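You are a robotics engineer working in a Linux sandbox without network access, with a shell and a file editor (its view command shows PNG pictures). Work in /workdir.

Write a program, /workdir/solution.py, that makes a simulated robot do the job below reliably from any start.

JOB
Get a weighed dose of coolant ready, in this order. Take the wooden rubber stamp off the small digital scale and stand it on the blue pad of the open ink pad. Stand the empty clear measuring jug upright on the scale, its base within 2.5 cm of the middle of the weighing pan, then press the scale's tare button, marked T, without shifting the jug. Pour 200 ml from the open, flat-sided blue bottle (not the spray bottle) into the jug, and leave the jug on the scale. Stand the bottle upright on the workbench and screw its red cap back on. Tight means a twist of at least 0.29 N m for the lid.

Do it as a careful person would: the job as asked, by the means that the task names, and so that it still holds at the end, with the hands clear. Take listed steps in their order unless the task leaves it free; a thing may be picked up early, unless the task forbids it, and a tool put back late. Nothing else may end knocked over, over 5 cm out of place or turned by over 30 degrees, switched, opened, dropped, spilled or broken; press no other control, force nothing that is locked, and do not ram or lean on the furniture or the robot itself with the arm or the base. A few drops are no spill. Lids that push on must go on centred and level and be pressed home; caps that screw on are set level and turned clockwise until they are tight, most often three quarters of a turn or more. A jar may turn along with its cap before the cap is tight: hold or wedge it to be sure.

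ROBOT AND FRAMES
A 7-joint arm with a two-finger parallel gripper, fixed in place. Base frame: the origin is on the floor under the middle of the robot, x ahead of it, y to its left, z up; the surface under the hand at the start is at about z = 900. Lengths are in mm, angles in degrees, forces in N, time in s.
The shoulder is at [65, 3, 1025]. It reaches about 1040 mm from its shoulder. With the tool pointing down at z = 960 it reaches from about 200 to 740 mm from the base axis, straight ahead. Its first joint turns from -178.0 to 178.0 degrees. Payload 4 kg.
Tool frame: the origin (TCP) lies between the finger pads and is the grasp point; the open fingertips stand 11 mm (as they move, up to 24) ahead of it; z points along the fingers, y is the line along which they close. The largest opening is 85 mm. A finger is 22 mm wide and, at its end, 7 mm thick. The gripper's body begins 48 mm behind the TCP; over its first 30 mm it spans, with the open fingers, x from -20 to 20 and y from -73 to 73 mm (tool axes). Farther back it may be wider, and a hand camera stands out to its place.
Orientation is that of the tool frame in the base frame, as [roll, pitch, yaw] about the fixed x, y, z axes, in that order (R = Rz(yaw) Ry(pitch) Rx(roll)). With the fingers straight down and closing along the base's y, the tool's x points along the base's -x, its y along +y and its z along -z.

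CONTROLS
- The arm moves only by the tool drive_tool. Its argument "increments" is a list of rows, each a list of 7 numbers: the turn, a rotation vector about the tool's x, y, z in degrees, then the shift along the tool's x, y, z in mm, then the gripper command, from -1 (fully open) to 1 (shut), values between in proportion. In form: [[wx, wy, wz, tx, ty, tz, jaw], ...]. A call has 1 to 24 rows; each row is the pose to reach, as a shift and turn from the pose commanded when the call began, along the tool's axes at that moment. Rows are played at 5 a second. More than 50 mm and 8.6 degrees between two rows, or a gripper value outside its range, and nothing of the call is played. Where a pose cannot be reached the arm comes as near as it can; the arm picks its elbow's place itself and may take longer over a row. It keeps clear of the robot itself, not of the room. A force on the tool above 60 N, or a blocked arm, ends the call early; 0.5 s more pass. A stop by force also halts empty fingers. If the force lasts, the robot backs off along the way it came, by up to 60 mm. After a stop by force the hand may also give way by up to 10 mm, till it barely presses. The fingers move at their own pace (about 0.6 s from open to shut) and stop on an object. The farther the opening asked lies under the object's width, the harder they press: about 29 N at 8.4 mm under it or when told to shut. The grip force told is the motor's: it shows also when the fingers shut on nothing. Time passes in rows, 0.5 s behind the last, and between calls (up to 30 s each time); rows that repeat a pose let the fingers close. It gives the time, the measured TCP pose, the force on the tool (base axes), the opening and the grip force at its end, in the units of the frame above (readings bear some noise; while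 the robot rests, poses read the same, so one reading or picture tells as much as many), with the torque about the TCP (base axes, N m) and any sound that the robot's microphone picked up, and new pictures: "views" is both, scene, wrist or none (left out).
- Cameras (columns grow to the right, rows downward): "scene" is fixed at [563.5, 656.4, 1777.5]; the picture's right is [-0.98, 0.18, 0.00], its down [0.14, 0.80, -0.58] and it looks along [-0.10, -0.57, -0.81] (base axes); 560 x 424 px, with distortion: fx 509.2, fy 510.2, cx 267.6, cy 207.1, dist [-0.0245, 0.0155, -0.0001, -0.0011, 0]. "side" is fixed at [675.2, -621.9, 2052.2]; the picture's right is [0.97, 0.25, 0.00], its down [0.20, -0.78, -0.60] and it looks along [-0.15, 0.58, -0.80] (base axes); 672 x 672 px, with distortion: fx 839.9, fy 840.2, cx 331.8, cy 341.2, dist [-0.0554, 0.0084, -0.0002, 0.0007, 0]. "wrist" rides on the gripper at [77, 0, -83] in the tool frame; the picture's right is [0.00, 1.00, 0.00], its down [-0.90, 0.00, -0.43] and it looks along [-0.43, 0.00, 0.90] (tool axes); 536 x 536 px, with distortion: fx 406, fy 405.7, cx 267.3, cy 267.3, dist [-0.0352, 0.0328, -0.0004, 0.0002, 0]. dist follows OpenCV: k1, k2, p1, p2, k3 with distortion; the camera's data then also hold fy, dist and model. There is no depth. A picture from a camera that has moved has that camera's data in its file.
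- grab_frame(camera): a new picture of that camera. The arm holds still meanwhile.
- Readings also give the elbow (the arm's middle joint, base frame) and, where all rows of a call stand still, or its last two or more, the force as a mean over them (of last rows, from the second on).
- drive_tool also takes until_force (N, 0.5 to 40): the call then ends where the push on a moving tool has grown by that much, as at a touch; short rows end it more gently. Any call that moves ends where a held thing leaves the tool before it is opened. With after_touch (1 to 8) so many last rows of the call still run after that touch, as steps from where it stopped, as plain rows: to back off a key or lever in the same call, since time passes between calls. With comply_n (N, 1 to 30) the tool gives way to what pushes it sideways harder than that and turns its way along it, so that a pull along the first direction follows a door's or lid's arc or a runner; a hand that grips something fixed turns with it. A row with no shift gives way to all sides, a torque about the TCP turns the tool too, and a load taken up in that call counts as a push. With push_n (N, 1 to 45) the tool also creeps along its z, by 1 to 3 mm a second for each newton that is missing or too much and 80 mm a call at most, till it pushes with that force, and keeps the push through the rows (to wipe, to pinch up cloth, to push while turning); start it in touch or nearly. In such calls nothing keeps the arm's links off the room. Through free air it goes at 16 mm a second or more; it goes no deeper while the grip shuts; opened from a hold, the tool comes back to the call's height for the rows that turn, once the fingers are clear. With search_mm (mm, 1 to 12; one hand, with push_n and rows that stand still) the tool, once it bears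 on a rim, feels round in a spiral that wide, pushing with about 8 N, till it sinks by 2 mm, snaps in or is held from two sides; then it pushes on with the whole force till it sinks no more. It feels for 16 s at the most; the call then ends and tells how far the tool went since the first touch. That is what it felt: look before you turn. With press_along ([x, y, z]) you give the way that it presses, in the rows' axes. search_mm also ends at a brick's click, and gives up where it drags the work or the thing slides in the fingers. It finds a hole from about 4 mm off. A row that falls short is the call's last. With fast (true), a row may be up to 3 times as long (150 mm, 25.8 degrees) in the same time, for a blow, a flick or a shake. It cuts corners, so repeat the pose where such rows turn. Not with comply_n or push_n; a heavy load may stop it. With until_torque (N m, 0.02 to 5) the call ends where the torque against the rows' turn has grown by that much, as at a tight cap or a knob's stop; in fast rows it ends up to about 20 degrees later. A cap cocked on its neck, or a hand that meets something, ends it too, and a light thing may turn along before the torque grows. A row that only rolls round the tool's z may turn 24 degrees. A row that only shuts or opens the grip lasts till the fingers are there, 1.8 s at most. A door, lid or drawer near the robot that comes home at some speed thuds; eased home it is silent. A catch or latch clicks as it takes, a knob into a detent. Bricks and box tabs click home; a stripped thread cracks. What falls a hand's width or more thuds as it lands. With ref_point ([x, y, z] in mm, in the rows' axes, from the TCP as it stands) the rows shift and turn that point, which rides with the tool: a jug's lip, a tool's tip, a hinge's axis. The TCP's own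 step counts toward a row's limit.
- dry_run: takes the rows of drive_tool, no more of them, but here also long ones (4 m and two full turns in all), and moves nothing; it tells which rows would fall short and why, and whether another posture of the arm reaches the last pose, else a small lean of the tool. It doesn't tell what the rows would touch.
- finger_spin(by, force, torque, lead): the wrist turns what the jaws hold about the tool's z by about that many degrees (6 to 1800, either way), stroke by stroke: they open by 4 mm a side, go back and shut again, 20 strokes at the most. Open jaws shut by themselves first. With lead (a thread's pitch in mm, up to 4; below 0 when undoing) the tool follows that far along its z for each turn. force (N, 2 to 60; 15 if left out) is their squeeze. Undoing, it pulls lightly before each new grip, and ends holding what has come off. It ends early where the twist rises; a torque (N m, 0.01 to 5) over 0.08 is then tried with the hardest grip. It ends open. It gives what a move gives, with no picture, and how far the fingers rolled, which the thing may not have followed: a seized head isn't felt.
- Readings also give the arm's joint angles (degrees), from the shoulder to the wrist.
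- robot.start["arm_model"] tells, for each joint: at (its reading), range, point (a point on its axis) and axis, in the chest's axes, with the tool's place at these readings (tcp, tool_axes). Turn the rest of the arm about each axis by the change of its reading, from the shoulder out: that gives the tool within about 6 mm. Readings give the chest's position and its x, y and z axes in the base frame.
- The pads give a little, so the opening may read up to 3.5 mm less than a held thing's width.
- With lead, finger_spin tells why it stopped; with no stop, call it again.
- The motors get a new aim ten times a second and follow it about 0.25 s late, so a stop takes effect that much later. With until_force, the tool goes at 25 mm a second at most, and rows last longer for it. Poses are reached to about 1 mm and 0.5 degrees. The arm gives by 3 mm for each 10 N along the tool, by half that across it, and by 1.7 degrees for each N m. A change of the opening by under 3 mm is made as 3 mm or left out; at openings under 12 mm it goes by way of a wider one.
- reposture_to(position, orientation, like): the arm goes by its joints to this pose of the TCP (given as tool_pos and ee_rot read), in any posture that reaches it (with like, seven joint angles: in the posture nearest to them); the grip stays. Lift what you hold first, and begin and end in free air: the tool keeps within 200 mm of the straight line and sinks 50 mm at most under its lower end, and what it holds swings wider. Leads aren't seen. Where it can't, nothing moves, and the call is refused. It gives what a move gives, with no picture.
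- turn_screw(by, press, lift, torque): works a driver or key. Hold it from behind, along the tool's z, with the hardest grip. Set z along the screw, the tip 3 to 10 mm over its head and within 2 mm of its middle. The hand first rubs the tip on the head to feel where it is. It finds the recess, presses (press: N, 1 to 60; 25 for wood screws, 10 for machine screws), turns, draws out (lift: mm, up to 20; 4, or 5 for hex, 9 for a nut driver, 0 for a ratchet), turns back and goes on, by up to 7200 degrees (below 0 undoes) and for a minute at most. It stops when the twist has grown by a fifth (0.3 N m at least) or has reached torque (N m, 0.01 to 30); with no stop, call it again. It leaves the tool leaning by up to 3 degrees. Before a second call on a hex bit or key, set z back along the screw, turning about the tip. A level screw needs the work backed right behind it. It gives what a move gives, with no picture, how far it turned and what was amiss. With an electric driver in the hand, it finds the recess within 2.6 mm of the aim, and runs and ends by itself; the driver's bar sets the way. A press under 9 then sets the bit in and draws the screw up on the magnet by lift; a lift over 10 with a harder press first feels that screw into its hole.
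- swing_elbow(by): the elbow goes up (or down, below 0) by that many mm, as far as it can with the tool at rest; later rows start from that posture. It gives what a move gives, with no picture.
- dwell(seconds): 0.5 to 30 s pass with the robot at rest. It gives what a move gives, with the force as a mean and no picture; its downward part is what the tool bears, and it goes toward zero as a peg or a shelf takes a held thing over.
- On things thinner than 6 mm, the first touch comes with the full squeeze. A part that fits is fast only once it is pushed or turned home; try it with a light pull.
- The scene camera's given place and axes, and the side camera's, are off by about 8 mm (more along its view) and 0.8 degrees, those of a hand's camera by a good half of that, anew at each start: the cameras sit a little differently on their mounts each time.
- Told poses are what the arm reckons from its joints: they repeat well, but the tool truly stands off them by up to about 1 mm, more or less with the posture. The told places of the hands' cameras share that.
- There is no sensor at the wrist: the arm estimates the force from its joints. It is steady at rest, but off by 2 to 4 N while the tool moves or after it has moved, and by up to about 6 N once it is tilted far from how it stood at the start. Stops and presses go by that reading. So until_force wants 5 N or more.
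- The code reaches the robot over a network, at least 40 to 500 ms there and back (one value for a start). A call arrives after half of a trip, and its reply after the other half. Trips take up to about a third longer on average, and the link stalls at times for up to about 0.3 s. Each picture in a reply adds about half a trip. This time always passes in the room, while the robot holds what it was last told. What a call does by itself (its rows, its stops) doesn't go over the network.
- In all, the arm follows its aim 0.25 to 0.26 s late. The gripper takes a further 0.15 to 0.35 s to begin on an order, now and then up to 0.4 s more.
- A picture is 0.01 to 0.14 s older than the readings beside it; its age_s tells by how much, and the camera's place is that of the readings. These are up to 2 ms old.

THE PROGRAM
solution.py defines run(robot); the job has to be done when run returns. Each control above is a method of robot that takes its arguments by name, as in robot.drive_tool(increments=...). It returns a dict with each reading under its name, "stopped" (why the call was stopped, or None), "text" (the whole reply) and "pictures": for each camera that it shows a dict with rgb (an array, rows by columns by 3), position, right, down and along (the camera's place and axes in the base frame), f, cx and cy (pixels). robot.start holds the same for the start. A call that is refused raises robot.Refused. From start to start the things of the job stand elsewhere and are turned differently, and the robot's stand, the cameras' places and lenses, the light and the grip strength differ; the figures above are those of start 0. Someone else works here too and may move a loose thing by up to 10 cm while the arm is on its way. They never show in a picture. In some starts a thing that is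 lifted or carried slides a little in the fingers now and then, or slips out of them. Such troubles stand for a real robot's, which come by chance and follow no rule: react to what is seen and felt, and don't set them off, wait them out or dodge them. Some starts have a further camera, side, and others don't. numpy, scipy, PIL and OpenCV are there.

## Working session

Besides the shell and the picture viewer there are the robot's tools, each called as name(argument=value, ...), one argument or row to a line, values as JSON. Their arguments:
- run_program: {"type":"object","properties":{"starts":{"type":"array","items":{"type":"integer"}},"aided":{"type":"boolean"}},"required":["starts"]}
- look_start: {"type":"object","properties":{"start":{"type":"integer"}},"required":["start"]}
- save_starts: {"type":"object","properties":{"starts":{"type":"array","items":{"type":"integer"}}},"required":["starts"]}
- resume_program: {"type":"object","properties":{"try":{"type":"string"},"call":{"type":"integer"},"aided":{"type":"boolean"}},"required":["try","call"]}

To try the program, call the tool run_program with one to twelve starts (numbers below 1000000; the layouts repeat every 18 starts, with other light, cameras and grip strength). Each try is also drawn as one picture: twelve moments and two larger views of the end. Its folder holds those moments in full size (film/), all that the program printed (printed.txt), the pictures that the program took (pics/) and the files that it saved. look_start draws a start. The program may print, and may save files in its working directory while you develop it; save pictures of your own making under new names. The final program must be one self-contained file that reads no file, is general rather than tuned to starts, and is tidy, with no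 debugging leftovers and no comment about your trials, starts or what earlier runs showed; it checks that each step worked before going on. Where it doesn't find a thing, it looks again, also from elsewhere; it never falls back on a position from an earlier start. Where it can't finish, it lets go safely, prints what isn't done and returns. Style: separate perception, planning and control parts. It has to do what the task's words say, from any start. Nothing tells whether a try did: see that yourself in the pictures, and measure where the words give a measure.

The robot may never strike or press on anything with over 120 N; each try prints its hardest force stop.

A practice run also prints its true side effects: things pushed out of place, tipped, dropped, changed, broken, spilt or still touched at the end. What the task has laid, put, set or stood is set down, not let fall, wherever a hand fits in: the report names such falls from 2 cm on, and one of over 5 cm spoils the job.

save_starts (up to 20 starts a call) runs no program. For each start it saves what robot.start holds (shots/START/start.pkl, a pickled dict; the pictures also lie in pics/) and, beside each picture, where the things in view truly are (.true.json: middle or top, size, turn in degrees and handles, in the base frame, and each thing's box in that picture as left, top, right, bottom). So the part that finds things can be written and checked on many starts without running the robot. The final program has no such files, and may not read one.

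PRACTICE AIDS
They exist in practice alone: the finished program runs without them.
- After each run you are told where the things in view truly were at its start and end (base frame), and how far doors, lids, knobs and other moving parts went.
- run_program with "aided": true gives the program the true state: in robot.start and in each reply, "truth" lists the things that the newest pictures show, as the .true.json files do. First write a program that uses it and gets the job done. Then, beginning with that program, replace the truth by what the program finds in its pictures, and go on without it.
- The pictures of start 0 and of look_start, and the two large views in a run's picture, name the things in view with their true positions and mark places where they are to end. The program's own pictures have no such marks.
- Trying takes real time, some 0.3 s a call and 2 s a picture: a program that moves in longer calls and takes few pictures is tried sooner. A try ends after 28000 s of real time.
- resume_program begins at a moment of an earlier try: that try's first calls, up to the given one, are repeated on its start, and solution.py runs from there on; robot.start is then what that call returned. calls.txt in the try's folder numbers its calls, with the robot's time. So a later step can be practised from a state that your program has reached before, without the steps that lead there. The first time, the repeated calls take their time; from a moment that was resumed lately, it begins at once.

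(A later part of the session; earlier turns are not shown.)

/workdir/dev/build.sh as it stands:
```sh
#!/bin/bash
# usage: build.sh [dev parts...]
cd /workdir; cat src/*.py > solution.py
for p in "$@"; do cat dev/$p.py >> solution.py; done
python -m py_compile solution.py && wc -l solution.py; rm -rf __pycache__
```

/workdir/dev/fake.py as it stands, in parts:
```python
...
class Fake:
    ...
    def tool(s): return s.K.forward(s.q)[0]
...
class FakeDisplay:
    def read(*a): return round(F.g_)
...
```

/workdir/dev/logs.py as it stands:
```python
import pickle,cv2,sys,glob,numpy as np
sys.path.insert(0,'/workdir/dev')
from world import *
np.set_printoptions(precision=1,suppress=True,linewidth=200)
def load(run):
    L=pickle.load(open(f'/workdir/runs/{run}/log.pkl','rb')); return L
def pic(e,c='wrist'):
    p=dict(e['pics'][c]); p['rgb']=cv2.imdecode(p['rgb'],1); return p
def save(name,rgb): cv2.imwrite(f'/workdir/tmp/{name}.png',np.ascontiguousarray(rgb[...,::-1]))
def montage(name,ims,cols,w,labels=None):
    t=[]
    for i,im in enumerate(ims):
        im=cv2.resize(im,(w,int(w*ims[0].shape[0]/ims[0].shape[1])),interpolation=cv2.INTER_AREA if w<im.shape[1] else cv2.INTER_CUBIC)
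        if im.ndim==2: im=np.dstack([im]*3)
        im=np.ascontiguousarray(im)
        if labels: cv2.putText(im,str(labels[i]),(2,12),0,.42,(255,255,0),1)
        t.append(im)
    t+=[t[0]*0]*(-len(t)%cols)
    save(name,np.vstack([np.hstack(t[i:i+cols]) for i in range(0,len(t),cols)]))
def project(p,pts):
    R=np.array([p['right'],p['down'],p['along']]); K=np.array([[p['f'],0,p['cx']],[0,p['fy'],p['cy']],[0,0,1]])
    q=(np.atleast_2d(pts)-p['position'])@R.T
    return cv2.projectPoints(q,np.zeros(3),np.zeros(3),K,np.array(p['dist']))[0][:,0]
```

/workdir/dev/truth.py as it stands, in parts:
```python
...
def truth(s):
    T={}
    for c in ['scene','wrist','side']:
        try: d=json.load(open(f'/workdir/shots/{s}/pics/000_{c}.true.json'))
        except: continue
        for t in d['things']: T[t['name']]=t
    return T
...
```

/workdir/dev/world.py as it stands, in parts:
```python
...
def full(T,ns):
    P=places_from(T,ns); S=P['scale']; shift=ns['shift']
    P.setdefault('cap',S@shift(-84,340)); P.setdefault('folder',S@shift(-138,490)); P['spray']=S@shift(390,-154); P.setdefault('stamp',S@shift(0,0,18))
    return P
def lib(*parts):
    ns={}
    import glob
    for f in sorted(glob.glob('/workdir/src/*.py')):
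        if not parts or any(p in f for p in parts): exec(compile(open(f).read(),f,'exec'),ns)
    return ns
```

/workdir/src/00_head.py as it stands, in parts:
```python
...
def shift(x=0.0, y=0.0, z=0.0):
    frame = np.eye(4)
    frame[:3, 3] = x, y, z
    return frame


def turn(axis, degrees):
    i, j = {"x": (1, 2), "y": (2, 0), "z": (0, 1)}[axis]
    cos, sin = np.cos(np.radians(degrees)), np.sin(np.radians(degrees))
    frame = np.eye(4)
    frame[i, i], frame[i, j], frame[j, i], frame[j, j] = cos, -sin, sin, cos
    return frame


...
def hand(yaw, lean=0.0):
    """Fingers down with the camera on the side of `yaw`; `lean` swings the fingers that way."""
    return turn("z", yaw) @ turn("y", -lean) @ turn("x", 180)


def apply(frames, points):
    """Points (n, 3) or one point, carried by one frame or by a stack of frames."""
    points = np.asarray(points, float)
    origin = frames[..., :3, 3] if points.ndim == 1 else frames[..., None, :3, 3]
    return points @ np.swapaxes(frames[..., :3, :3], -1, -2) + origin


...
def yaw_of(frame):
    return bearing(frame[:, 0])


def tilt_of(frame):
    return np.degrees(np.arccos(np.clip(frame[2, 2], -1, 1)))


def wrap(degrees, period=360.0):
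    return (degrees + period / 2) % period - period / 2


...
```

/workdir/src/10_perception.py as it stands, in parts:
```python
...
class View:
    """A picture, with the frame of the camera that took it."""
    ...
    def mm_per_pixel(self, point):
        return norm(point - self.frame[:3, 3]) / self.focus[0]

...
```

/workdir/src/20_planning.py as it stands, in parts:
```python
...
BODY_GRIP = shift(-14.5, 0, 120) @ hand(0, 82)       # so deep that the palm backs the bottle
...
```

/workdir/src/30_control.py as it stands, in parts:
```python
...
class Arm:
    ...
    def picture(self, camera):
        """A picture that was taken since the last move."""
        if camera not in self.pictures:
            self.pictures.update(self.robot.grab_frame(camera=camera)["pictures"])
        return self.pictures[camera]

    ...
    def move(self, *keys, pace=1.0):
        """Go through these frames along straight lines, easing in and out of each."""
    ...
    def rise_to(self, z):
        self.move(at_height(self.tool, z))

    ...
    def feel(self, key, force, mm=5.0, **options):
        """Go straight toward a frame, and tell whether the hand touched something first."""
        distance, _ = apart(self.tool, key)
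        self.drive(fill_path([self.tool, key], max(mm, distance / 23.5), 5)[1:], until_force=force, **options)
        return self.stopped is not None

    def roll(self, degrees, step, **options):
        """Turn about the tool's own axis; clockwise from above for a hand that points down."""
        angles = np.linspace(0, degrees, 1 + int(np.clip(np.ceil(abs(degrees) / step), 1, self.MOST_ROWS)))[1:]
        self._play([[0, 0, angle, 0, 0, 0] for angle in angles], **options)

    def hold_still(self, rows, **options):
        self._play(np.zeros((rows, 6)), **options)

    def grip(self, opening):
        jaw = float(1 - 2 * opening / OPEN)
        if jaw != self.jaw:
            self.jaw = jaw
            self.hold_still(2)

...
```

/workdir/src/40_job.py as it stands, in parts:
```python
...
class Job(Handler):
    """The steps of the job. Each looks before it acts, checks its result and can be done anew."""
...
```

resume_program(
  try="014_start14",
  call=241,
  aided=true,
)

```text
start 14: the program ran to its end; ended at 546 s after 92 calls; force stops 0; side effects: none; picture: runs/015_start14/film.png
truly, at the start (base frame, mm): rubber stamp middle [364.0, -470.0, 957.0], turned 0.0 degrees; ink top [536.0, -415.0, 914.0], turned -172.0 degrees; measuring jug middle [627.0, -237.0, 972.0], turned 0.0 degrees; bench scale pan top [364.0, -470.0, 918.0], turned -90.0 degrees; bench scale tare button middle [260.0, -525.0, 919.0], slid to -0.0 (shut 0.0, open 2.0); coolant bottle middle [426.0, -268.0, 1011.0], turned 150.0 degrees; workbench top top [546.0, -420.0, 900.0], turned -90.0 degrees; lid middle [280.0, -130.0, 911.0], turned 0.0 degrees; bench scale middle [346.0, -470.0, 909.0], turned -90.0 degrees; folder bending handle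 middle [327.0, 20.0, 962.0], turned to -0.0 degrees (shut 0.0, open 100.0)
truly, at the end (base frame, mm): rubber stamp middle [538.0, -415.0, 953.0], turned 10.0 degrees; ink top [536.0, -415.0, 914.0], turned -172.0 degrees; measuring jug middle [380.0, -471.0, 990.0], turned -13.0 degrees; bench scale pan top [364.0, -470.0, 918.0], turned -90.0 degrees; bench scale tare button middle [260.0, -525.0, 919.0], slid to -0.0 (shut 0.0, open 2.0); coolant bottle middle [433.0, -272.0, 1011.0], turned 157.0 degrees; workbench top top [546.0, -420.0, 900.0], turned -90.0 degrees; lid middle [433.0, -272.0, 1117.0], turned -82.0 degrees; folder clamp middle [537.0, 20.0, 1064.0], turned to 80.0 degrees (shut 0.0, open 80.0); ink pad middle [541.0, -451.0, 908.0], turned -172.0 degrees; bench scale middle [346.0, -470.0, 909.0], turned -90.0 degrees; folder bending handle middle [327.0, 20.0, 962.0], turned to -0.0 degrees (shut 0.0, open 100.0)
truly, parts that move: bench scale tare button slides from 0 (shut) to 2 (open) mm: -0 at the start, -0 to 1.5 on the way, -0 at the end; folder bending handle turns from 0 (shut) to 100 (open) degrees: -0 at the start, -0 to -0 on the way, -0 at the end; press lever turns from 0 (shut) to 80 (open) degrees: -0 at the start, -0 to -0 on the way, -0 at the end; folder clamp turns from 0 (shut) to 80 (open) degrees: 80 at the start, 80 to 80 on the way, 80 at the end; press ram slides from 0 (shut) to 69 (open) mm: 0 at the start, 0 to 0 on the way, 0 at the end; marking die slides from 0 (shut) to 12 (open) mm: -0 at the start, -0 to -0 on the way, -0 at the end; degreaser bottle trigger turns from 0 (shut) to 20 (open) degrees: -0 at the start, -0 to -0 on the way, -0 at the end; top right parts cabinet drawer slides from 0 (shut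) to 125 (open) mm: 0 at the start, 0 to 0 on the way, 0 at the end
free thread [0.03, 0.05, 0.09, 0.06, 0.01, 0.14, 0.03, 0.07, 0.1, 0.09] 0.06699999999999999
tighten [(182.0, 163.0, 0.09), (179.0, 163.0, 0.03), (175.0, 163.0, 0.06), (172.0, 163.0, 0.15), (168.0, 163.0, -0.04), (165.0, 163.0, 0.03), (161.0, 163.0, 0.03), (158.0, 163.0, -0.03), (154.0, 163.0, 0.01), (151.0, 163.0, -0.08), (148.0, 163.0, -0.01), (144.0, 163.0, 0.05), (140.0, 163.0, 0.02), (137.0, 163.0, 0.07), (134.0, 163.0, -0.01), (130.0, 163.0, -0.05), (126.0, 163.0, -0.08), (123.0, 163.0, -0.09), (119.0, 163.0, 0.11), (116.0, 163.0, 0.05)]
push 3 2.7 [0.06, -0.07, 0.07, 0.04, 0.04, -0.05, 0.04, 0.0, 0.0, 0.03] [-0.08, -0.01, -0.08, -0.18, -0.05, -0.16, -0.03, -0.05, -0.15, -0.17] half diff 0.056 mid -0.04 121.0
push 10 10.0 [-0.07, 0.05, -0.06, 0.03, -0.02, 0.02, -0.05, 0.05, 0.01, 0.08] [-0.04, -0.11, -0.04, 0.0, 0.04, -0.09, -0.21, -0.24, -0.07, -0.03] half diff 0.0415 mid -0.0375 121.0
air 0.9 [-0.09, 0.05, -0.06, -0.05, -0.1, -0.01, 0.0, -0.08, -0.07, 0.0] [0.04, 0.13, 0.01, -0.05, 0.04, -0.02, 0.0, 0.0, -0.03, -0.05] half diff -0.023999999999999997 mid -0.016999999999999998
calls 93 pictures 22 clock 546.2 real 334 cpu 3
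```

```bash
cd /workdir && cat > dev/x1.py <<'E'


def dev_run(robot):
    job=Job(robot); a=job.arm; a.jaw=1.0
    def B(): return REC.T['coolant bottle']
    def rel(): return int(REC.T['lid']['yaw']-B()['yaw'])%360
    def st(): return f"{rel()}/b{int(B()['yaw'])}/{a.moment[2]:.2f}"
    def regrip(q=160):
        a.hold_still(3,push_n=2); a.grip(60); a.roll(a.joints[6]-q,14,views='wrist'); a.move(shift(*REC.T['lid']['centre'][:2],1132)@hand(yaw_of(a.tool)),pace=.4); a.grip(0)
    a.roll(275,14,push_n=20,views='wrist'); print(st())
    for j in range(2):
        regrip(); a.hold_still(3,push_n=20); out=[]
        for k in range(6): a.roll(45,5 if j else 12,push_n=20,views='wrist'); out.append(st())
        print('along',*out,B()['centre'],a.tool[2,3])
    regrip(0); a.picture('wrist'); T=a.tool; dyaw=wrap(0-B()['yaw'],180); c=np.array([*B()['centre'][:2],0])
    a.rise_to(1150); goal=shift(350,-355,0)@turn('z',dyaw)@shift(*-c)@T; a.move(shift(z=15)@goal); a.feel(shift(z=-8)@goal,7,2); a.picture('wrist'); print('placed',B(),st())
    regrip(); out=[]
    for push in (10,15,20):
        a.hold_still(3,push_n=push); print('push',push,a.moment[2])
        for k in range(6): a.roll(4,1.5,push_n=push,views='wrist'); print('  ',st(),B()['centre'][:2],B()['tilt'],'lid',REC.T['lid']['yaw'],'tool',round(yaw_of(a.tool)),a.force,a.tool[2,3])
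    a.hold_still(3,push_n=2); a.grip(60); a.rise_to(1200)
E
dev/build.sh rec x1
```

```text
1806 solution.py
```

resume_program(
  try="014_start14",
  call=241,
  aided=true,
)

```text
start 14: the program ran to its end; ended at 532 s after 64 calls; force stops 0; side effects: none; picture: runs/016_start14/film.png
truly, at the start (base frame, mm): rubber stamp middle [364.0, -470.0, 957.0], turned 0.0 degrees; ink top [536.0, -415.0, 914.0], turned -172.0 degrees; measuring jug middle [627.0, -237.0, 972.0], turned 0.0 degrees; bench scale pan top [364.0, -470.0, 918.0], turned -90.0 degrees; bench scale tare button middle [260.0, -525.0, 919.0], slid to -0.0 (shut 0.0, open 2.0); coolant bottle middle [426.0, -268.0, 1011.0], turned 150.0 degrees; workbench top top [546.0, -420.0, 900.0], turned -90.0 degrees; lid middle [280.0, -130.0, 911.0], turned 0.0 degrees; bench scale middle [346.0, -470.0, 909.0], turned -90.0 degrees; folder bending handle middle [327.0, 20.0, 962.0], turned to -0.0 degrees (shut 0.0, open 100.0)
truly, at the end (base frame, mm): rubber stamp middle [538.0, -415.0, 953.0], turned 10.0 degrees; ink top [536.0, -415.0, 914.0], turned -172.0 degrees; measuring jug middle [375.0, -487.0, 990.0], turned -14.0 degrees; bench scale pan top [360.0, -491.0, 918.0], turned -94.0 degrees; bench scale tare button middle [252.0, -539.0, 919.0], slid to -0.0 (shut 0.0, open 2.0); coolant bottle middle [352.0, -354.0, 1011.0], turned 131.0 degrees; workbench top top [546.0, -420.0, 900.0], turned -90.0 degrees; lid middle [352.0, -354.0, 1116.0], turned 131.0 degrees; bench scale middle [342.0, -490.0, 909.0], turned -94.0 degrees; ink pad middle [541.0, -451.0, 908.0], turned -172.0 degrees; folder clamp middle [537.0, 20.0, 1064.0], turned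 to 80.0 degrees (shut 0.0, open 80.0); folder bending handle middle [327.0, 20.0, 962.0], turned to -0.0 degrees (shut 0.0, open 100.0)
truly, parts that move: bench scale tare button slides from 0 (shut) to 2 (open) mm: -0 at the start, -0 to -0 on the way, -0 at the end; folder bending handle turns from 0 (shut) to 100 (open) degrees: -0 at the start, -0 to -0 on the way, -0 at the end; folder clamp turns from 0 (shut) to 80 (open) degrees: 80 at the start, 80 to 80 on the way, 80 at the end
123/b171/0.02
along 82/b168/0.01 37/b168/0.01 9/b151/0.21 8/b108/0.19 7/b64/0.24 7/b19/0.34 [433.0, -273.0, 1011.0] 1129.8
along 6/b-25/0.29 7/b-70/0.20 7/b-114/0.15 6/b-158/0.12 6/b158/0.31 6/b114/0.10 [433.0, -273.0, 1011.0] 1129.5
placed {'name': 'coolant bottle', 'centre': [351.0, -354.0, 1012.0], 'size': [117.0, 58.0, 223.0], 'yaw': -180.0, 'tilt': 0, 'foot_top_z': [900.0, 1123.0]} 6/b-180/0.00
push 10 -0.02
   6/b176/0.16 [350.0, -355.0] 0 lid -178.0 tool 120 [-0.8  0.6  9.7] 1132.0
   6/b173/0.19 [351.0, -354.0] 0 lid 179.0 tool 117 [-1.5  3.7  9.8] 1132.2
   5/b170/0.19 [352.0, -353.0] 0 lid 175.0 tool 113 [-0.1  2.8 11.4] 1132.2
   5/b166/0.21 [352.0, -353.0] 0 lid 171.0 tool 109 [2.5 2.1 8.9] 1132.3
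   5/b162/0.29 [352.0, -353.0] 0 lid 167.0 tool 105 [0.4 3.1 9.1] 1132.3
   5/b158/0.34 [352.0, -353.0] 0 lid 163.0 tool 101 [0.5 2.9 9.8] 1132.3
push 15 0.15
   5/b154/0.37 [353.0, -353.0] 0 lid 159.0 tool 97 [ 0.7  1.5 17.7] 1132.3
   3/b153/0.47 [353.0, -353.0] 0 lid 156.0 tool 93 [ 1.1  2.1 13.1] 1132.2
   1/b152/0.46 [353.0, -353.0] 0 lid 153.0 tool 89 [ 3.2  2.  15. ] 1132.0
   0/b149/0.48 [353.0, -353.0] 0 lid 149.0 tool 85 [ 2.7  3.4 14.4] 1132.0
   0/b145/0.40 [353.0, -353.0] 0 lid 145.0 tool 81 [ 0.2  2.8 12.5] 1131.9
   0/b142/0.36 [353.0, -354.0] 0 lid 142.0 tool 77 [ 2.1  3.1 16.8] 1131.9
push 20 0.23
   0/b141/0.43 [353.0, -354.0] 0 lid 141.0 tool 73 [ 2.4  2.6 17.6] 1131.1
   0/b140/0.53 [353.0, -354.0] 0 lid 140.0 tool 69 [ 4.1  1.8 19.7] 1130.6
   0/b139/0.41 [353.0, -354.0] 0 lid 139.0 tool 65 [ 2.4  1.3 20.8] 1129.9
   359/b139/0.39 [353.0, -354.0] 0 lid 138.0 tool 61 [ 1.7  1.7 19. ] 1129.5
   359/b136/0.33 [352.0, -355.0] 0 lid 135.0 tool 57 [ 2.9  0.4 18.5] 1129.0
   0/b132/0.55 [352.0, -355.0] 0 lid 132.0 tool 53 [ 2.   0.8 18.8] 1128.8
calls 65 pictures 37 clock 531.7 real 354 cpu 2
```

```bash
cd /workdir && sed -n 1,14p runs/016_start14/trace.txt | cut -c1-170; sed -n '241,254p' runs/016_start14/calls.txt | paste -s; python - <<'E'
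import sys; sys.path.insert(0,'dev')
from logs import *; import truth as TR
ns=lib(); globals().update({k:v for k,v in ns.items() if k not in('load',)})
for n in range(18):
    P=full(TR.truth(n),ns); sh=apply(inv(P['scale']),[60,0,900.])[:2]; print(n,sh.round(),[round(norm(sh-p)) for p in [(85,328),(1,338),(-84,340),(0,115)]],end='; ')
E
cat > dev/x1.py <<'E'


def dev_run(robot):
    job=Job(robot); a=job.arm; a.jaw=1.0
    def B(): return REC.T['coolant bottle']
    def rel(): return int(REC.T['lid']['yaw']-B()['yaw'])%360
    def st(): return f"{rel()}/b{int(B()['yaw'])}/t{round(yaw_of(a.tool))}/{a.moment[2]:.2f}/{a.force[2]:.0f}"
    a.hold_still(3,push_n=20); a.roll(280,14,push_n=20,views='wrist'); print(st())
    for gap,push in ((22,30),(22,45),(28,45),(14,45)):
        a.hold_still(3,push_n=2); a.grip(60) if a.gap>35 else 0; a.rise_to(1165); a.roll(a.joints[6]-60,14,views='wrist'); a.grip(gap)
        a.move(shift(*REC.T['lid']['centre'][:2],1160)@hand(yaw_of(a.tool)),pace=.4); a.feel(shift(z=-20)@a.tool,6,2); z=a.tool[2,3]; a.hold_still(4,push_n=push); out=[st()]
        for k in range(6): a.roll(15,5,push_n=push,views='wrist'); out.append(st())
        print(gap,push,*out,B()['centre'],B()['tilt'],z,a.tool[:3,3],a.gap,a.stopped)
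    a.hold_still(3,push_n=2); a.rise_to(1200)
E
dev/build.sh rec x1
```

```text
0  420.7 start p[432.9, -272.0, 1151.6] F[0.3, 2.1, 8.1] Mz0.05 gap 38.9/20.8 q[-51, 23, -25, 60, 9, 99, 159] ['the tool went since the first touch: [2.1, -5.1, -0.1]']
1 dev_run/roll 428.5 drive_ p[432.4, -275.4, 1132.8] F[0.2, -1.0, 19.6] Mz0.02 gap 38.9/20.6 q[-19, 21, 29, 66, -10, 94, -99] 
2 dev_run/regrip/hold_still 429.8 drive_ p[432.3, -274.1, 1133.0] F[-0.5, 0.0, 3.5] Mz0.06 gap 38.9/20.8 q[-19, 21, 29, 66, -11, 95, -100] 
3 dev_run/regrip/grip/hold_still 431.2 drive_ p[432.6, -272.6, 1131.9] F[-0.6, 1.1, 1.6] Mz-0.06 gap 60.5/0.0 q[-19, 22, 29, 66, -11, 96, -100] 
4 dev_run/regrip/roll 436.1 drive_ p[432.5, -273.4, 1132.1] F[-1.5, 0.0, -0.5] Mz0.01 gap 60.0/0.1 q[-60, 26, -42, 63, 17, 97, 138] 
5 dev_run/regrip/move/drive 437.2 drive_ p[433.2, -272.2, 1131.9] F[-0.9, 0.1, 1.1] Mz-0.11 gap 60.0/0.1 q[-60, 26, -42, 64, 17, 96, 138] 
6 dev_run/regrip/grip/hold_still 439.5 drive_ p[433.1, -272.3, 1132.0] F[-1.1, 0.5, 1.0] Mz-0.08 gap 39.1/20.9 q[-60, 26, -42, 64, 17, 96, 138] 
7 dev_run/hold_still 440.7 drive_ p[433.0, -272.2, 1131.9] F[-1.9, -0.2, 18.9] Mz-0.07 gap 39.1/21.1 q[-60, 25, -42, 64, 17, 96, 137] 
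8 dev_run/roll 442.4 drive_ p[433.1, -272.3, 1131.4] F[-1.0, 1.6, 19.2] Mz0.01 gap 39.1/20.2 q[-55, 23, -32, 65, 12, 94, 96] 
9 dev_run/roll 444.3 drive_ p[433.3, -272.6, 1130.9] F[-1.3, 1.7, 20.3] Mz0.01 gap 39.1/20.7 q[-49, 22, -22, 65, 8, 94, 54] 
10 dev_run/roll 446.1 drive_ p[433.8, -272.2, 1130.4] F[-1.2, 1.9, 20.6] Mz0.21 gap 39.1/20.4 q[-44, 21, -12, 66, 4, 93, 13] 
11 dev_run/roll 448.0 drive_ p[434.0, -273.0, 1130.1] F[0.9, 1.6, 18.9] Mz0.19 gap 39.1/21.0 q[-38, 20, -3, 66, 1, 93, -29] 
12 dev_run/roll 449.8 drive_ p[433.0, -273.3, 1130.0] F[-0.2, 0.1, 19.1] Mz0.24 gap 39.1/21.1 q[-32, 20, 6, 67, -2, 93, -72] 
13 dev_run/roll 451.8 drive_ p[433.2, -273.2, 1129.8] F[-1.6, 1.0, 18.3] Mz0.34 gap 39.1/21.1 q[-27, 20, 15, 67, -5, 93, -114] 
241 420.7 s drive_tool	242 428.5 s drive_tool	243 429.8 s drive_tool	244 431.2 s drive_tool	245 436.1 s drive_tool	246 437.2 s drive_tool	247 439.5 s drive_tool	248 440.7 s drive_tool	249 442.4 s drive_tool	250 444.3 s drive_tool	251 446.1 s drive_tool	252 448.0 s drive_tool	253 449.8 s drive_tool	254 451.8 s drive_tool
0 [-404.   70.] [553, 486, 419, 406]; 1 [-354.   20.] [536, 477, 419, 367]; 2 [-372.  163.] [486, 412, 338, 375]; 3 [-354. -180.] [671, 628, 586, 461]; 4 [-421.  427.] [516, 432, 348, 524]; 5 [-304.  520.] [434, 355, 284, 506]; 6 [-371.  477.] [480, 397, 318, 519]; 7 [-254.  -80.] [530, 490, 453, 320]; 8 [-371.  477.] [480, 397, 318, 519]; 9 [-372.   78.] [521, 455, 389, 374]; 10 [-422.   28.] [589, 525, 460, 431]; 11 [-421.  427.] [516, 432, 348, 524]; 12 [-371.  278.] [459, 377, 294, 405]; 13 [-304. -130.] [601, 559, 519, 390]; 14 [-304.  470.] [414, 332, 256, 467]; 15 [-371.  428.] [467, 383, 300, 485]; 16 [-372.  163.] [486, 412, 338, 375]; 17 [-371.  428.] [467, 383, 300, 485]; 1799 solution.py
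```

resume_program(
  try="014_start14",
  call=241,
  aided=true,
)

```text
start 14: the program ran to its end; ended at 513 s after 56 calls; force stops 0; side effects: none; picture: runs/017_start14/film.png
truly, at the start (base frame, mm): rubber stamp middle [364.0, -470.0, 957.0], turned 0.0 degrees; ink top [536.0, -415.0, 914.0], turned -172.0 degrees; measuring jug middle [627.0, -237.0, 972.0], turned 0.0 degrees; bench scale pan top [364.0, -470.0, 918.0], turned -90.0 degrees; bench scale tare button middle [260.0, -525.0, 919.0], slid to -0.0 (shut 0.0, open 2.0); coolant bottle middle [426.0, -268.0, 1011.0], turned 150.0 degrees; workbench top top [546.0, -420.0, 900.0], turned -90.0 degrees; lid middle [280.0, -130.0, 911.0], turned 0.0 degrees; bench scale middle [346.0, -470.0, 909.0], turned -90.0 degrees; folder bending handle middle [327.0, 20.0, 962.0], turned to -0.0 degrees (shut 0.0, open 100.0)
truly, at the end (base frame, mm): rubber stamp middle [538.0, -415.0, 953.0], turned 10.0 degrees; ink top [536.0, -415.0, 914.0], turned -172.0 degrees; measuring jug middle [380.0, -471.0, 990.0], turned -13.0 degrees; bench scale pan top [364.0, -470.0, 918.0], turned -90.0 degrees; bench scale tare button middle [260.0, -525.0, 919.0], slid to -0.0 (shut 0.0, open 2.0); coolant bottle middle [449.0, -269.0, 1011.0], turned 168.0 degrees; workbench top top [546.0, -420.0, 900.0], turned -90.0 degrees; folder clamp middle [537.0, 20.0, 1064.0], turned to 80.0 degrees (shut 0.0, open 80.0); lid middle [388.0, -182.0, 911.0], turned 77.0 degrees; folder bending handle middle [327.0, 20.0, 962.0], turned to -0.0 degrees (shut 0.0, open 100.0); bench scale middle [346.0, -470.0, 909.0], turned -90.0 degrees; ink pad middle [541.0, -451.0, 908.0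], turned -172.0 degrees
truly, parts that move: bench scale tare button slides from 0 (shut) to 2 (open) mm: -0 at the start, -0 to -0 on the way, -0 at the end; folder bending handle turns from 0 (shut) to 100 (open) degrees: -0 at the start, -0 to -0 on the way, -0 at the end; folder clamp turns from 0 (shut) to 80 (open) degrees: 80 at the start, 80 to 80 on the way, 80 at the end
125/b164/t-150/0.03/19
22 30 273/b164/t15/0.05/1 273/b164/t0/0.06/0 273/b164/t-15/0.06/1 273/b164/t-31/0.10/2 273/b164/t-46/0.13/2 274/b163/t-60/0.29/17 269/b168/t-75/0.17/1 [449.0, -269.0, 1011.0] 0 1140.4 [ 388.6 -182.6 1019.3] 22.3 None
22 45 269/b168/t32/0.05/1 269/b168/t17/0.08/1 269/b168/t2/0.05/1 269/b168/t-13/0.14/2 269/b168/t-28/0.04/2 269/b168/t-43/0.17/2 269/b168/t-58/0.06/2 [448.0, -274.0, 1012.0] 3 1140.7 [ 388.8 -181.5 1008.2] 22.3 None
28 45 269/b168/t36/0.07/1 269/b168/t22/0.07/1 269/b168/t6/0.00/2 269/b168/t-9/0.09/0 269/b168/t-24/0.04/2 269/b168/t-39/0.17/2 269/b168/t-54/0.05/1 [448.0, -274.0, 1012.0] 3 1139.7 [ 387.4 -182.  1007.4] 28.3 None
14 45 269/b168/t37/0.06/2 269/b168/t22/0.07/0 269/b168/t6/-0.10/0 269/b168/t-9/0.04/2 269/b168/t-23/0.11/2 269/b168/t-38/0.06/2 269/b168/t-54/0.14/1 [448.0, -274.0, 1012.0] 3 1139.9 [ 387.7 -182.  1007.6] 14.5 None
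calls 57 pictures 29 clock 512.8 real 215 cpu 1
```

```bash
cd /workdir && sed -i 's/a.hold_still(3,push_n=20); a.roll(280,14,push_n=20,views=.wrist.); print(st())/a.hold_still(3,push_n=20); a.roll(20,14,push_n=20,views="wrist"); print(st(),REC.T["lid"])/' dev/x1.py && dev/build.sh rec x1
```

```text
1799 solution.py
```

resume_program(
  try="016_start14",
  call=250,
  aided=true,
)

```text
start 14: the program ran to its end; ended at 484 s after 30 calls; force stops 0; side effects: none; picture: runs/018_start14/film.png
truly, at the start (base frame, mm): rubber stamp middle [364.0, -470.0, 957.0], turned 0.0 degrees; ink top [536.0, -415.0, 914.0], turned -172.0 degrees; measuring jug middle [627.0, -237.0, 972.0], turned 0.0 degrees; bench scale pan top [364.0, -470.0, 918.0], turned -90.0 degrees; bench scale tare button middle [260.0, -525.0, 919.0], slid to -0.0 (shut 0.0, open 2.0); coolant bottle middle [426.0, -268.0, 1011.0], turned 150.0 degrees; workbench top top [546.0, -420.0, 900.0], turned -90.0 degrees; lid middle [280.0, -130.0, 911.0], turned 0.0 degrees; bench scale middle [346.0, -470.0, 909.0], turned -90.0 degrees; folder bending handle middle [327.0, 20.0, 962.0], turned to -0.0 degrees (shut 0.0, open 100.0)
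truly, at the end (base frame, mm): rubber stamp middle [538.0, -415.0, 953.0], turned 10.0 degrees; ink top [536.0, -415.0, 914.0], turned -172.0 degrees; measuring jug middle [380.0, -471.0, 990.0], turned -13.0 degrees; bench scale pan top [364.0, -470.0, 918.0], turned -90.0 degrees; bench scale tare button middle [260.0, -525.0, 919.0], slid to -0.0 (shut 0.0, open 2.0); coolant bottle middle [422.0, -265.0, 1011.0], turned 86.0 degrees; workbench top top [546.0, -420.0, 900.0], turned -90.0 degrees; lid middle [422.0, -265.0, 1116.0], turned 84.0 degrees; ink pad middle [541.0, -451.0, 908.0], turned -172.0 degrees; folder clamp middle [537.0, 20.0, 1064.0], turned to 80.0 degrees (shut 0.0, open 80.0); bench scale middle [346.0, -470.0, 909.0], turned -90.0 degrees; folder bending handle middle [327.0, 20.0, 962.0], turned to -0.0 degrees (shut 0.0, open 100.0)
truly, parts that move: bench scale tare button slides from 0 (shut) to 2 (open) mm: -0 at the start, -0 to -0 on the way, -0 at the end; folder bending handle turns from 0 (shut) to 100 (open) degrees: -0 at the start, -0 to -0 on the way, -0 at the end; folder clamp turns from 0 (shut) to 80 (open) degrees: 80 at the start, 80 to 80 on the way, 80 at the end
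17/b168/t5/0.14/18 {'name': 'lid', 'centre': [433.0, -273.0, 1116.0], 'size': [40.0, 40.0, 22.0], 'yaw': -175.0, 'tilt': 0, 'foot_top_z': [1105.0, 1127.0]}
22 30 17/b168/t29/0.15/28 6/b165/t14/0.29/27 4/b155/t-1/0.31/31 3/b149/t-16/0.23/29 4/b144/t-31/0.24/30 4/b138/t-46/0.13/30 4/b130/t-62/0.31/29 [428.0, -269.0, 1012.0] 0 1151.1 [ 430.8 -274.6 1150.2] 24.4 None
22 45 4/b130/t24/0.03/39 359/b121/t10/0.41/44 358/b110/t-5/0.47/43 358/b103/t-20/0.25/45 358/b98/t-36/0.24/45 358/b91/t-51/0.26/44 358/b86/t-66/0.36/45 [422.0, -266.0, 1011.0] 0 1150.9 [ 423.9 -274.1 1149.7] 25.5 None
Traceback (most recent call last):
  File "solution.py", line 1782, in run
    try: globals().get('dev_run', _run)(REC)
         ~~~~~~~~~~~~~~~~~~~~~~~~~~~~~~^^^^^
  File "solution.py", line 1795, in dev_run
    a.hold_still(3,push_n=2); a.grip(60) if a.gap>35 else 0; a.rise_to(1165); a.roll(a.joints[6]-60,14,views='wrist'); a.grip(gap)
                                                             ~~~~~~~~~^^^^^^
  File "solution.py", line 1255, in rise_to
    self.move(at_height(self.tool, z))
    ~~~~~~~~~^^^^^^^^^^^^^^^^^^^^^^^^^
  File "solution.py", line 1251, in move
    need(not self.stopped, f"the arm was stopped ({self.stopped})")
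    ~~~~^^^^^^^^^^^^^^^^^^^^^^^^^^^^^^^^^^^^^^^^^^^^^^^^^^^^^^^^^^^
  File "solution.py", line 1192, in need
    raise Setback(trouble)
<run_path>.Setback: the arm was stopped (stopped in row 1: the held thing left the tool; the commanded pose is now the measured one)
calls 31 pictures 16 clock 484.4 real 117 cpu 1
```

```bash
cd /workdir && for n in 3 4 5 6 7 14 16 17; do echo -n "$n: "; grep '^## [0-9]' runs/014_start$n/trace.txt | tr ' ' '\n' | awk '/=0\*?$/{p=$0;next} {if(p){printf "%s ",p;p=""}; printf "%s ",$0}'; echo; done
```

```text
3: ## 51.0:70.6(70)=0 52.4:72.4(72)=10 53.8:73.6(74)=35 55.1:74.7(74)=63 56.4:75.7(76)=81 57.7:76.8(76)=109 59.0:77.8(77)=132 60.4:78.9(79)=156 61.7:79.6(79)=185 63.6:70.3(70)=203 64.9:69.3(69)=197 66.3:70.3(70)=197 
4: ## 17.1:70.6(70)=0 18.2:72.4(72)=2 19.3:73.8(73)=25 20.4:74.7(74)=47 21.5:75.5(75)=67 22.6:76.4(75)=90 23.7:77.2(77)=108 24.8:78.1(77)=133 25.9:78.9(78)=151 27.0:79.5(78)=173 28.7:70.3(65)=169 29.7:69.3(64)=169 30.8:70.3(65)=169 32.1:74.3(68)=169 33.2:75.5(70)=169 34.3:76.8(71)=169 35.4:78.0(72)=169 36.5:79.2(74)=169 37.6:80.5(75)=169 38.7:81.7(76)=169 39.8:83.0(78)=169 40.9:84.2(79)=173 42.0:84.7(79)=187 43.5:76.2(70)=201 44.5:75.2(70)=201 45.6:76.2(71)=201 
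5: ## 70.3:70.6(70)=0 71.2:72.4(72)=10 72.1:73.3(73)=32 73.0:74.0(74)=51 74.0:74.6(74)=69 75.1:75.3(75)=89 76.0:76.2(76)=106 76.9:76.8(76)=122 77.8:77.5(77)=134 78.7:78.1(78)=156 79.6:78.3(78)=169 80.4:78.4(78)=182 81.9:69.4(69)=184 82.8:68.4(69)=183 83.8:69.4(69)=183 84.9:73.4(73)=183 85.7:74.3(74)=183 86.7:75.2(75)=183 87.6:76.1(76)=183 88.5:77.1(77)=183 89.4:78.0(78)=183 90.2:78.9(79)=186 91.1:79.1(79)=194 92.4:70.7(71)=203 93.4:69.7(69)=203 94.4:70.7(71)=203 
6: ## 38.7:72.4(70)=0 39.8:74.3(72)=8 41.0:75.4(73)=33 42.2:76.3(74)=56 43.4:77.3(75)=76 44.6:78.2(76)=98 45.8:79.2(77)=121 47.0:80.1(78)=143 48.9:80.9(79)=179 50.5:71.7(69)=190 51.6:70.7(68)=185 52.7:71.7(70)=185 54.1:75.7(73)=185 55.3:76.6(74)=185 56.4:77.4(75)=185 57.6:78.3(76)=185 58.8:79.2(77)=185 60.1:80.0(78)=185 61.3:80.9(79)=189 62.4:81.2(79)=206 64.0:72.5(70)=207 65.1:71.5(69)=204 66.3:72.5(70)=204 
7: ## 24.8:72.4(71)=0 25.8:74.3(73)=11 26.9:75.2(74)=41 27.9:76.1(75)=61 28.9:76.8(75)=82 29.9:77.6(76)=102 30.9:78.3(77)=121 32.1:79.1(78)=142 33.1:79.9(78)=160 34.1:80.2(79)=176 35.1:80.1(79)=191 36.7:71.2(69)=199 37.7:70.2(69)=193 38.7:71.2(70)=193 39.9:75.2(74)=193 40.9:76.0(74)=193 41.9:76.9(75)=193 42.9:77.8(76)=193 43.9:78.6(77)=193 45.1:79.5(78)=193 46.1:80.4(79)=195 47.1:80.7(79)=203 48.5:72.5(71)=210 49.8:71.5(70)=210 50.8:72.5(71)=210 
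14: ## 37.8:72.4(71)=0 38.8:74.3(73)=15 39.7:75.2(73)=39 40.6:75.8(74)=58 41.5:76.4(75)=76 42.6:77.0(75)=96 43.5:77.9(76)=115* 44.7:78.5(77)=135* 45.9:79.4(78)=155* 47.1:80.0(79)=175* 48.8:70.9(69)=187 49.8:69.9(68)=182 50.7:70.9(69)=182 51.8:74.9(74)=182 52.7:75.9(74)=182 53.6:76.8(75)=182* 54.9:77.8(76)=182 55.8:78.7(77)=182* 57.0:79.7(78)=184 57.9:80.1(79)=189* 59.1:80.2(78)=198* 60.9:71.9(70)=200 61.8:70.9(69)=200 62.7:71.9(70)=200 
16: ## 1.6:70.6(71)=0 2.7:72.4(72)=16 3.8:73.3(74)=39 4.9:74.2(74)=60 5.9:75.0(76)=78 7.0:75.8(76)=102 8.0:76.7(77)=117 9.0:77.4(77)=140 10.1:78.0(78)=158 11.2:78.4(79)=176 12.8:69.4(69)=188 13.8:68.4(68)=183 14.8:69.4(70)=183 16.1:73.4(74)=183 17.2:74.3(74)=183 18.3:75.2(75)=183 19.3:76.2(76)=183 20.4:77.1(77)=183 21.4:78.0(78)=183 22.5:78.9(79)=191 23.6:79.0(79)=200 25.0:70.6(71)=209 26.0:69.6(70)=209 27.1:70.6(71)=209 
17: ## 98.8:70.6(70)=0 99.7:72.4(72)=7 0.7:73.4(73)=31 1.7:74.2(74)=55 2.6:74.9(75)=73 3.6:75.6(75)=89 4.7:76.3(76)=110 5.6:77.2(77)=126 6.6:77.8(78)=144 7.6:78.4(78)=160 8.5:78.7(78)=177 10.2:69.5(70)=179 11.2:68.5(68)=178 12.1:69.5(69)=178 13.3:73.5(73)=178 14.2:74.6(74)=178 15.2:75.6(76)=178 16.2:76.7(76)=178 17.1:77.7(78)=178 18.1:78.8(78)=184 19.1:78.9(78)=191 20.0:78.8(79)=197 21.4:70.6(70)=205 22.4:69.6(69)=205 23.3:70.6(70)=205 
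```

```bash
cd /workdir && cat > tmp/t17.py <<'E'
import sys,time,re; sys.path.insert(0,'/workdir/dev')
from logs import *
ns=lib(); globals().update({k:v for k,v in ns.items() if k not in('load',)})
D=[]
for n in (3,5,6,7,14,16,17):
    L=load(f'014_start{n}'); line=[l for l in open(f'runs/014_start{n}/trace.txt') if re.match(r'## \d',l)][0]
    G=[int(x.split('=')[1].rstrip('*')) for x in line.split()[1:]]
    E=[e for e in L if e['name']=='drive_tool' and e['kw'].get('views')=='wrist' and 'pour/pour' in e['where']]
    def tl(e):
        T=np.eye(4); T[:3,:3]=Rotation.from_euler('xyz',e['rep']['ee_rot'],degrees=True).as_matrix(); return tilt_of(T@inv(BODY_GRIP))
    d=np.array([(e['rep']['clock'],tl(e),len(e['kw']['increments']),g,e['pics']['wrist'].get('age_s',0)) for e,g in zip(E,G)]); assert len(E)==len(G)
    cmd=np.array([float(x.split(':')[1].split('(')[0]) for x in line.split()[1:]]); print(n,'tilt err',(d[:,1]-cmd).mean().round(2),(d[:,1]-cmd).std().round(2))
    D.append(d[np.argmax(d[:,3]>0)-2:])
pickle.dump(D,open('tmp/dose.pkl','wb'))
def sim(d,c,p,g,lag,imp,t0):
    ts=np.arange(d[0,0],d[-1,0]+.1,.04); kt=[d[0,0]]; kv=[d[0,1]]
    for a,b in zip(d,d[1:]): kt+=[b[0]-.25-.2*b[2],b[0]-.2]; kv+=[a[1],b[1]]
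    th=np.interp(ts,kt,kv); G=0; out=[]
    for x in th:
        r=c*max(x-t0-G/g,0)**p; G+=r*.04; out.append(G+imp*r)
    return np.interp(d[:,0]-d[:,4]-lag,ts,out)
f=least_squares(lambda x:np.concatenate([sim(d,*x[:5],t0)-d[:,3] for d,t0 in zip(D,x[5:])]),[15,1.5,24,.3,.1]+[70]*7,diff_step=1e-3,loss='soft_l1')
print(np.round(f.x,2).tolist(),f.fun.std(),abs(f.fun).max())
E
python tmp/t17.py
```

```text
3 tilt err 0.01 0.17
5 tilt err 0.01 0.2
6 tilt err 0.01 0.17
7 tilt err -0.01 0.15
14 tilt err 0.0 0.2
16 tilt err 0.0 0.22
17 tilt err -0.0 0.2
[12.32, 0.75, 23.2, 0.43, 0.57, 70.11, 69.86, 72.0, 71.31, 71.25, 69.69, 69.98] 1.9227563549394449 7.380748492507621/workdir/tmp/t17.py:20: RuntimeWarning: divide by zero encountered in scalar power
  r=c*max(x-t0-G/g,0)**p; G+=r*.04; out.append(G+imp*r)
```

```bash
cd /workdir && cat > tmp/t18.py <<'E'
import numpy as np
rng=np.random.default_rng(0)
def go(c,p,DRAIN,AFTER,MAXS,GPD,slide=0,short=2):
    cyc=rng.uniform(.8,1.7); t0=rng.uniform(68,72); th=cmd=66.; G=0; hist=[0]*20; t=0
    def run(new,dur):
        nonlocal th,G,t
        a=th
        for s in np.arange(0,dur,.04):
            th=np.interp(s,[dur-.45,dur-.2],[a,new]); r=c*max(th-t0-G/23.2,0)**p; G+=r*.04; hist.append(G+.5*r)
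        t+=dur; return round(hist[-13])
    grams=0;rate=0;n=0
    while grams+AFTER*rate<200-short:
        step=(200-grams-DRAIN*rate)/GPD
        step=min(step,MAXS) if rate else np.clip(step,.15,1.5)
        dur=cyc+rng.uniform(0,.3); old=grams; n+=grams>0
        if abs(step)<.15: grams=run(th,dur)
        else: cmd+=step; grams=run(cmd+rng.normal(0,.15),dur)
        rate=max(grams-old,0)/dur
    run(th-6,cyc+.1); run(th,1)
    return G,n
for P in [(2.2,1.0,.8,28),(2.2,.7,.8,28),(2.6,1,.7,30),(2.6,1,.7,40),(3,1,.7,40),(2.2,1,.7,45),(2.6,1.3,.7,40)]:
    print(P,end=' ')
    for c,p in((12.3,.75),(8,1.5),(25,1)):
        a=np.array([go(c,p,*P) for _ in range(150)]); print(np.percentile(a[:,0],[0,5,50,95,100]).round(),a[:,1].mean().round(),end=' | ')
    print()
E
python tmp/t18.py
```

```text
(2.2, 1.0, 0.8, 28) [182. 187. 197. 206. 210.] 11.0 | [181. 186. 198. 203. 204.] 12.0 | [176. 184. 199. 210. 213.] 10.0 | 
(2.2, 0.7, 0.8, 28) [189. 191. 199. 206. 213.] 12.0 | [188. 193. 199. 204. 207.] 12.0 | [182. 190. 203. 211. 216.] 11.0 | 
(2.6, 1, 0.7, 30) [184. 189. 198. 206. 209.] 13.0 | [184. 190. 198. 203. 205.] 14.0 | [179. 188. 201. 210. 218.] 12.0 | 
(2.6, 1, 0.7, 40) [188. 193. 199. 205. 209.] 15.0 | [184. 192. 198. 204. 209.] 15.0 | [180. 187. 197. 205. 208.] 12.0 | 
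(3, 1, 0.7, 40) [187. 191. 199. 205. 209.] 15.0 | [184. 192. 198. 202. 206.] 16.0 | [177. 186. 199. 207. 209.] 13.0 | 
(2.2, 1, 0.7, 45) [189. 193. 199. 206. 211.] 14.0 | [182. 194. 198. 202. 205.] 15.0 | [182. 188. 198. 205. 207.] 13.0 | 
(2.6, 1.3, 0.7, 40) [181. 189. 198. 204. 209.] 14.0 | [184. 188. 197. 202. 204.] 14.0 | [175. 187. 198. 206. 210.] 12.0 | 
```

```bash
cd /workdir && python - <<'E'
s=open('tmp/t18.py').read()
s=s.replace("step=min(step,MAXS) if rate else np.clip(step,.15,1.5)","step=np.clip(step,0,MAXS) if rate>1.3 else np.clip(step,.12,1.5)").replace("abs(step)<.15","abs(step)<.12").replace("grams+AFTER*rate","grams+(cyc-AFTER)*rate")
s=s.replace("[(2.2,1.0,.8,28),(2.2,.7,.8,28),(2.6,1,.7,30),(2.6,1,.7,40),(3,1,.7,40),(2.2,1,.7,45),(2.6,1.3,.7,40)]","[(3,.2,.7,40),(4,.2,.7,50),(5,.2,.7,60),(4,.2,.7,80),(6,.2,.7,80),(5,0,.7,60)]")
open('tmp/t18.py','w').write(s)
E
python tmp/t18.py
```

```text
(3, 0.2, 0.7, 40) [190. 192. 199. 205. 208.] 14.0 | [187. 192. 198. 203. 208.] 15.0 | [179. 187. 199. 205. 209.] 12.0 | 
(4, 0.2, 0.7, 50) [192. 193. 199. 203. 206.] 16.0 | [189. 195. 199. 202. 205.] 18.0 | [182. 188. 196. 205. 211.] 13.0 | 
(5, 0.2, 0.7, 60) [192. 194. 198. 203. 205.] 18.0 | [193. 196. 199. 202. 204.] 21.0 | [179. 184. 196. 204. 207.] 15.0 | 
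(4, 0.2, 0.7, 80) [185. 194. 198. 203. 210.] 20.0 | [191. 196. 199. 203. 205.] 22.0 | [178. 190. 197. 203. 208.] 18.0 | 
(6, 0.2, 0.7, 80) [191. 194. 198. 204. 207.] 23.0 | [192. 196. 199. 202. 204.] 25.0 | [183. 192. 198. 204. 208.] 20.0 | 
(5, 0, 0.7, 60) [189. 192. 197. 203. 206.] 18.0 | [190. 194. 199. 203. 204.] 21.0 | [171. 181. 194. 204. 206.] 15.0 | 
```

```bash
cd /workdir && cat dev/extra1.py; grep -n picture runs/014_start5/trace.txt | sed -n '19,34p' | cut -c1-100; cat > tmp/t19.py <<'E'
import sys,time,re; sys.path.insert(0,'/workdir/dev')
from logs import *
ns=lib(); globals().update({k:v for k,v in ns.items() if k not in('load',)})
ims=[]
for n in (3,5,6,14):
    L=load(f'014_start{n}'); I=[i for i,e in enumerate(L) if 'scene' in e['pics'] and i][:3]
    for i in I:
        for j in range(i-2,i+3):
            for c in L[j]['pics']:
                if c=='wrist' and (i==I[0] or j>i): continue
                p=pic(L[j],c); im=p['rgb']; v=View(p); J=L[j]['places']['jug']
                if c!='wrist':
                    u=v.project(apply(J,(0,0,70))); h=int(150/v.mm_per_pixel(J[:3,3])); im=cv2.getRectSubPix(im,(2*h,2*h),tuple(u))
                ims.append(im)
    print(len(ims))
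montage('m',ims,8,170)
E
python tmp/t19.py
```

```text
@_wrap(Job,'tare')
def _(self,go):
    go()
    for c in self.cameras: self.arm.picture(c)
@_wrap(Doser,'swing_to')
def _(self,go,t):
    if self.tilt==SAFE_TILT:
        for c in JOB.cameras: self.arm.picture(c)
    go()
    if t>SAFE_TILT:
        for c in JOB.cameras: self.arm.picture(c)
@_wrap(Handler,'take')
def _(self,go,name,plan):
    try: go()
    finally: self.arm.picture('wrist')
def dev_run(robot):
    global BODY_GRIP
    if round(robot.start['tool_pos'][0]*10)%2: BODY_GRIP=shift(z=-12)@BODY_GRIP; BODY_LEAD[2]=shift(z=-12)@BODY_LEAD[2]
    _run(robot)
72:62 dev_run/tare/come_up/confirm/look       picture wrist
75:64 dev_run/tare/come_up/confirm/look       picture wrist
80:68 dev_run/tare/confirm/look       picture wrist
82:69 dev_run       picture side
83:70 dev_run       picture scene
87:74 dev_run/pour/take/come_up/confirm/look       picture wrist
90:76 dev_run/pour/take/come_up/confirm/look       picture wrist
96:81 dev_run/pour       picture wrist
101:86 dev_run/pour/pour       picture wrist
102:87 dev_run/pour/pour       picture side
103:88 dev_run/pour/pour       picture scene
105:90 dev_run/pour/pour       picture wrist
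106:91 dev_run/pour/pour       picture side
107:92 dev_run/pour/pour       picture scene
158:141 dev_run/pour/confirm/look       picture wrist
164:146 dev_run/put_cap_on/take/come_up/confirm/look       picture wrist
8
16
24
32
```

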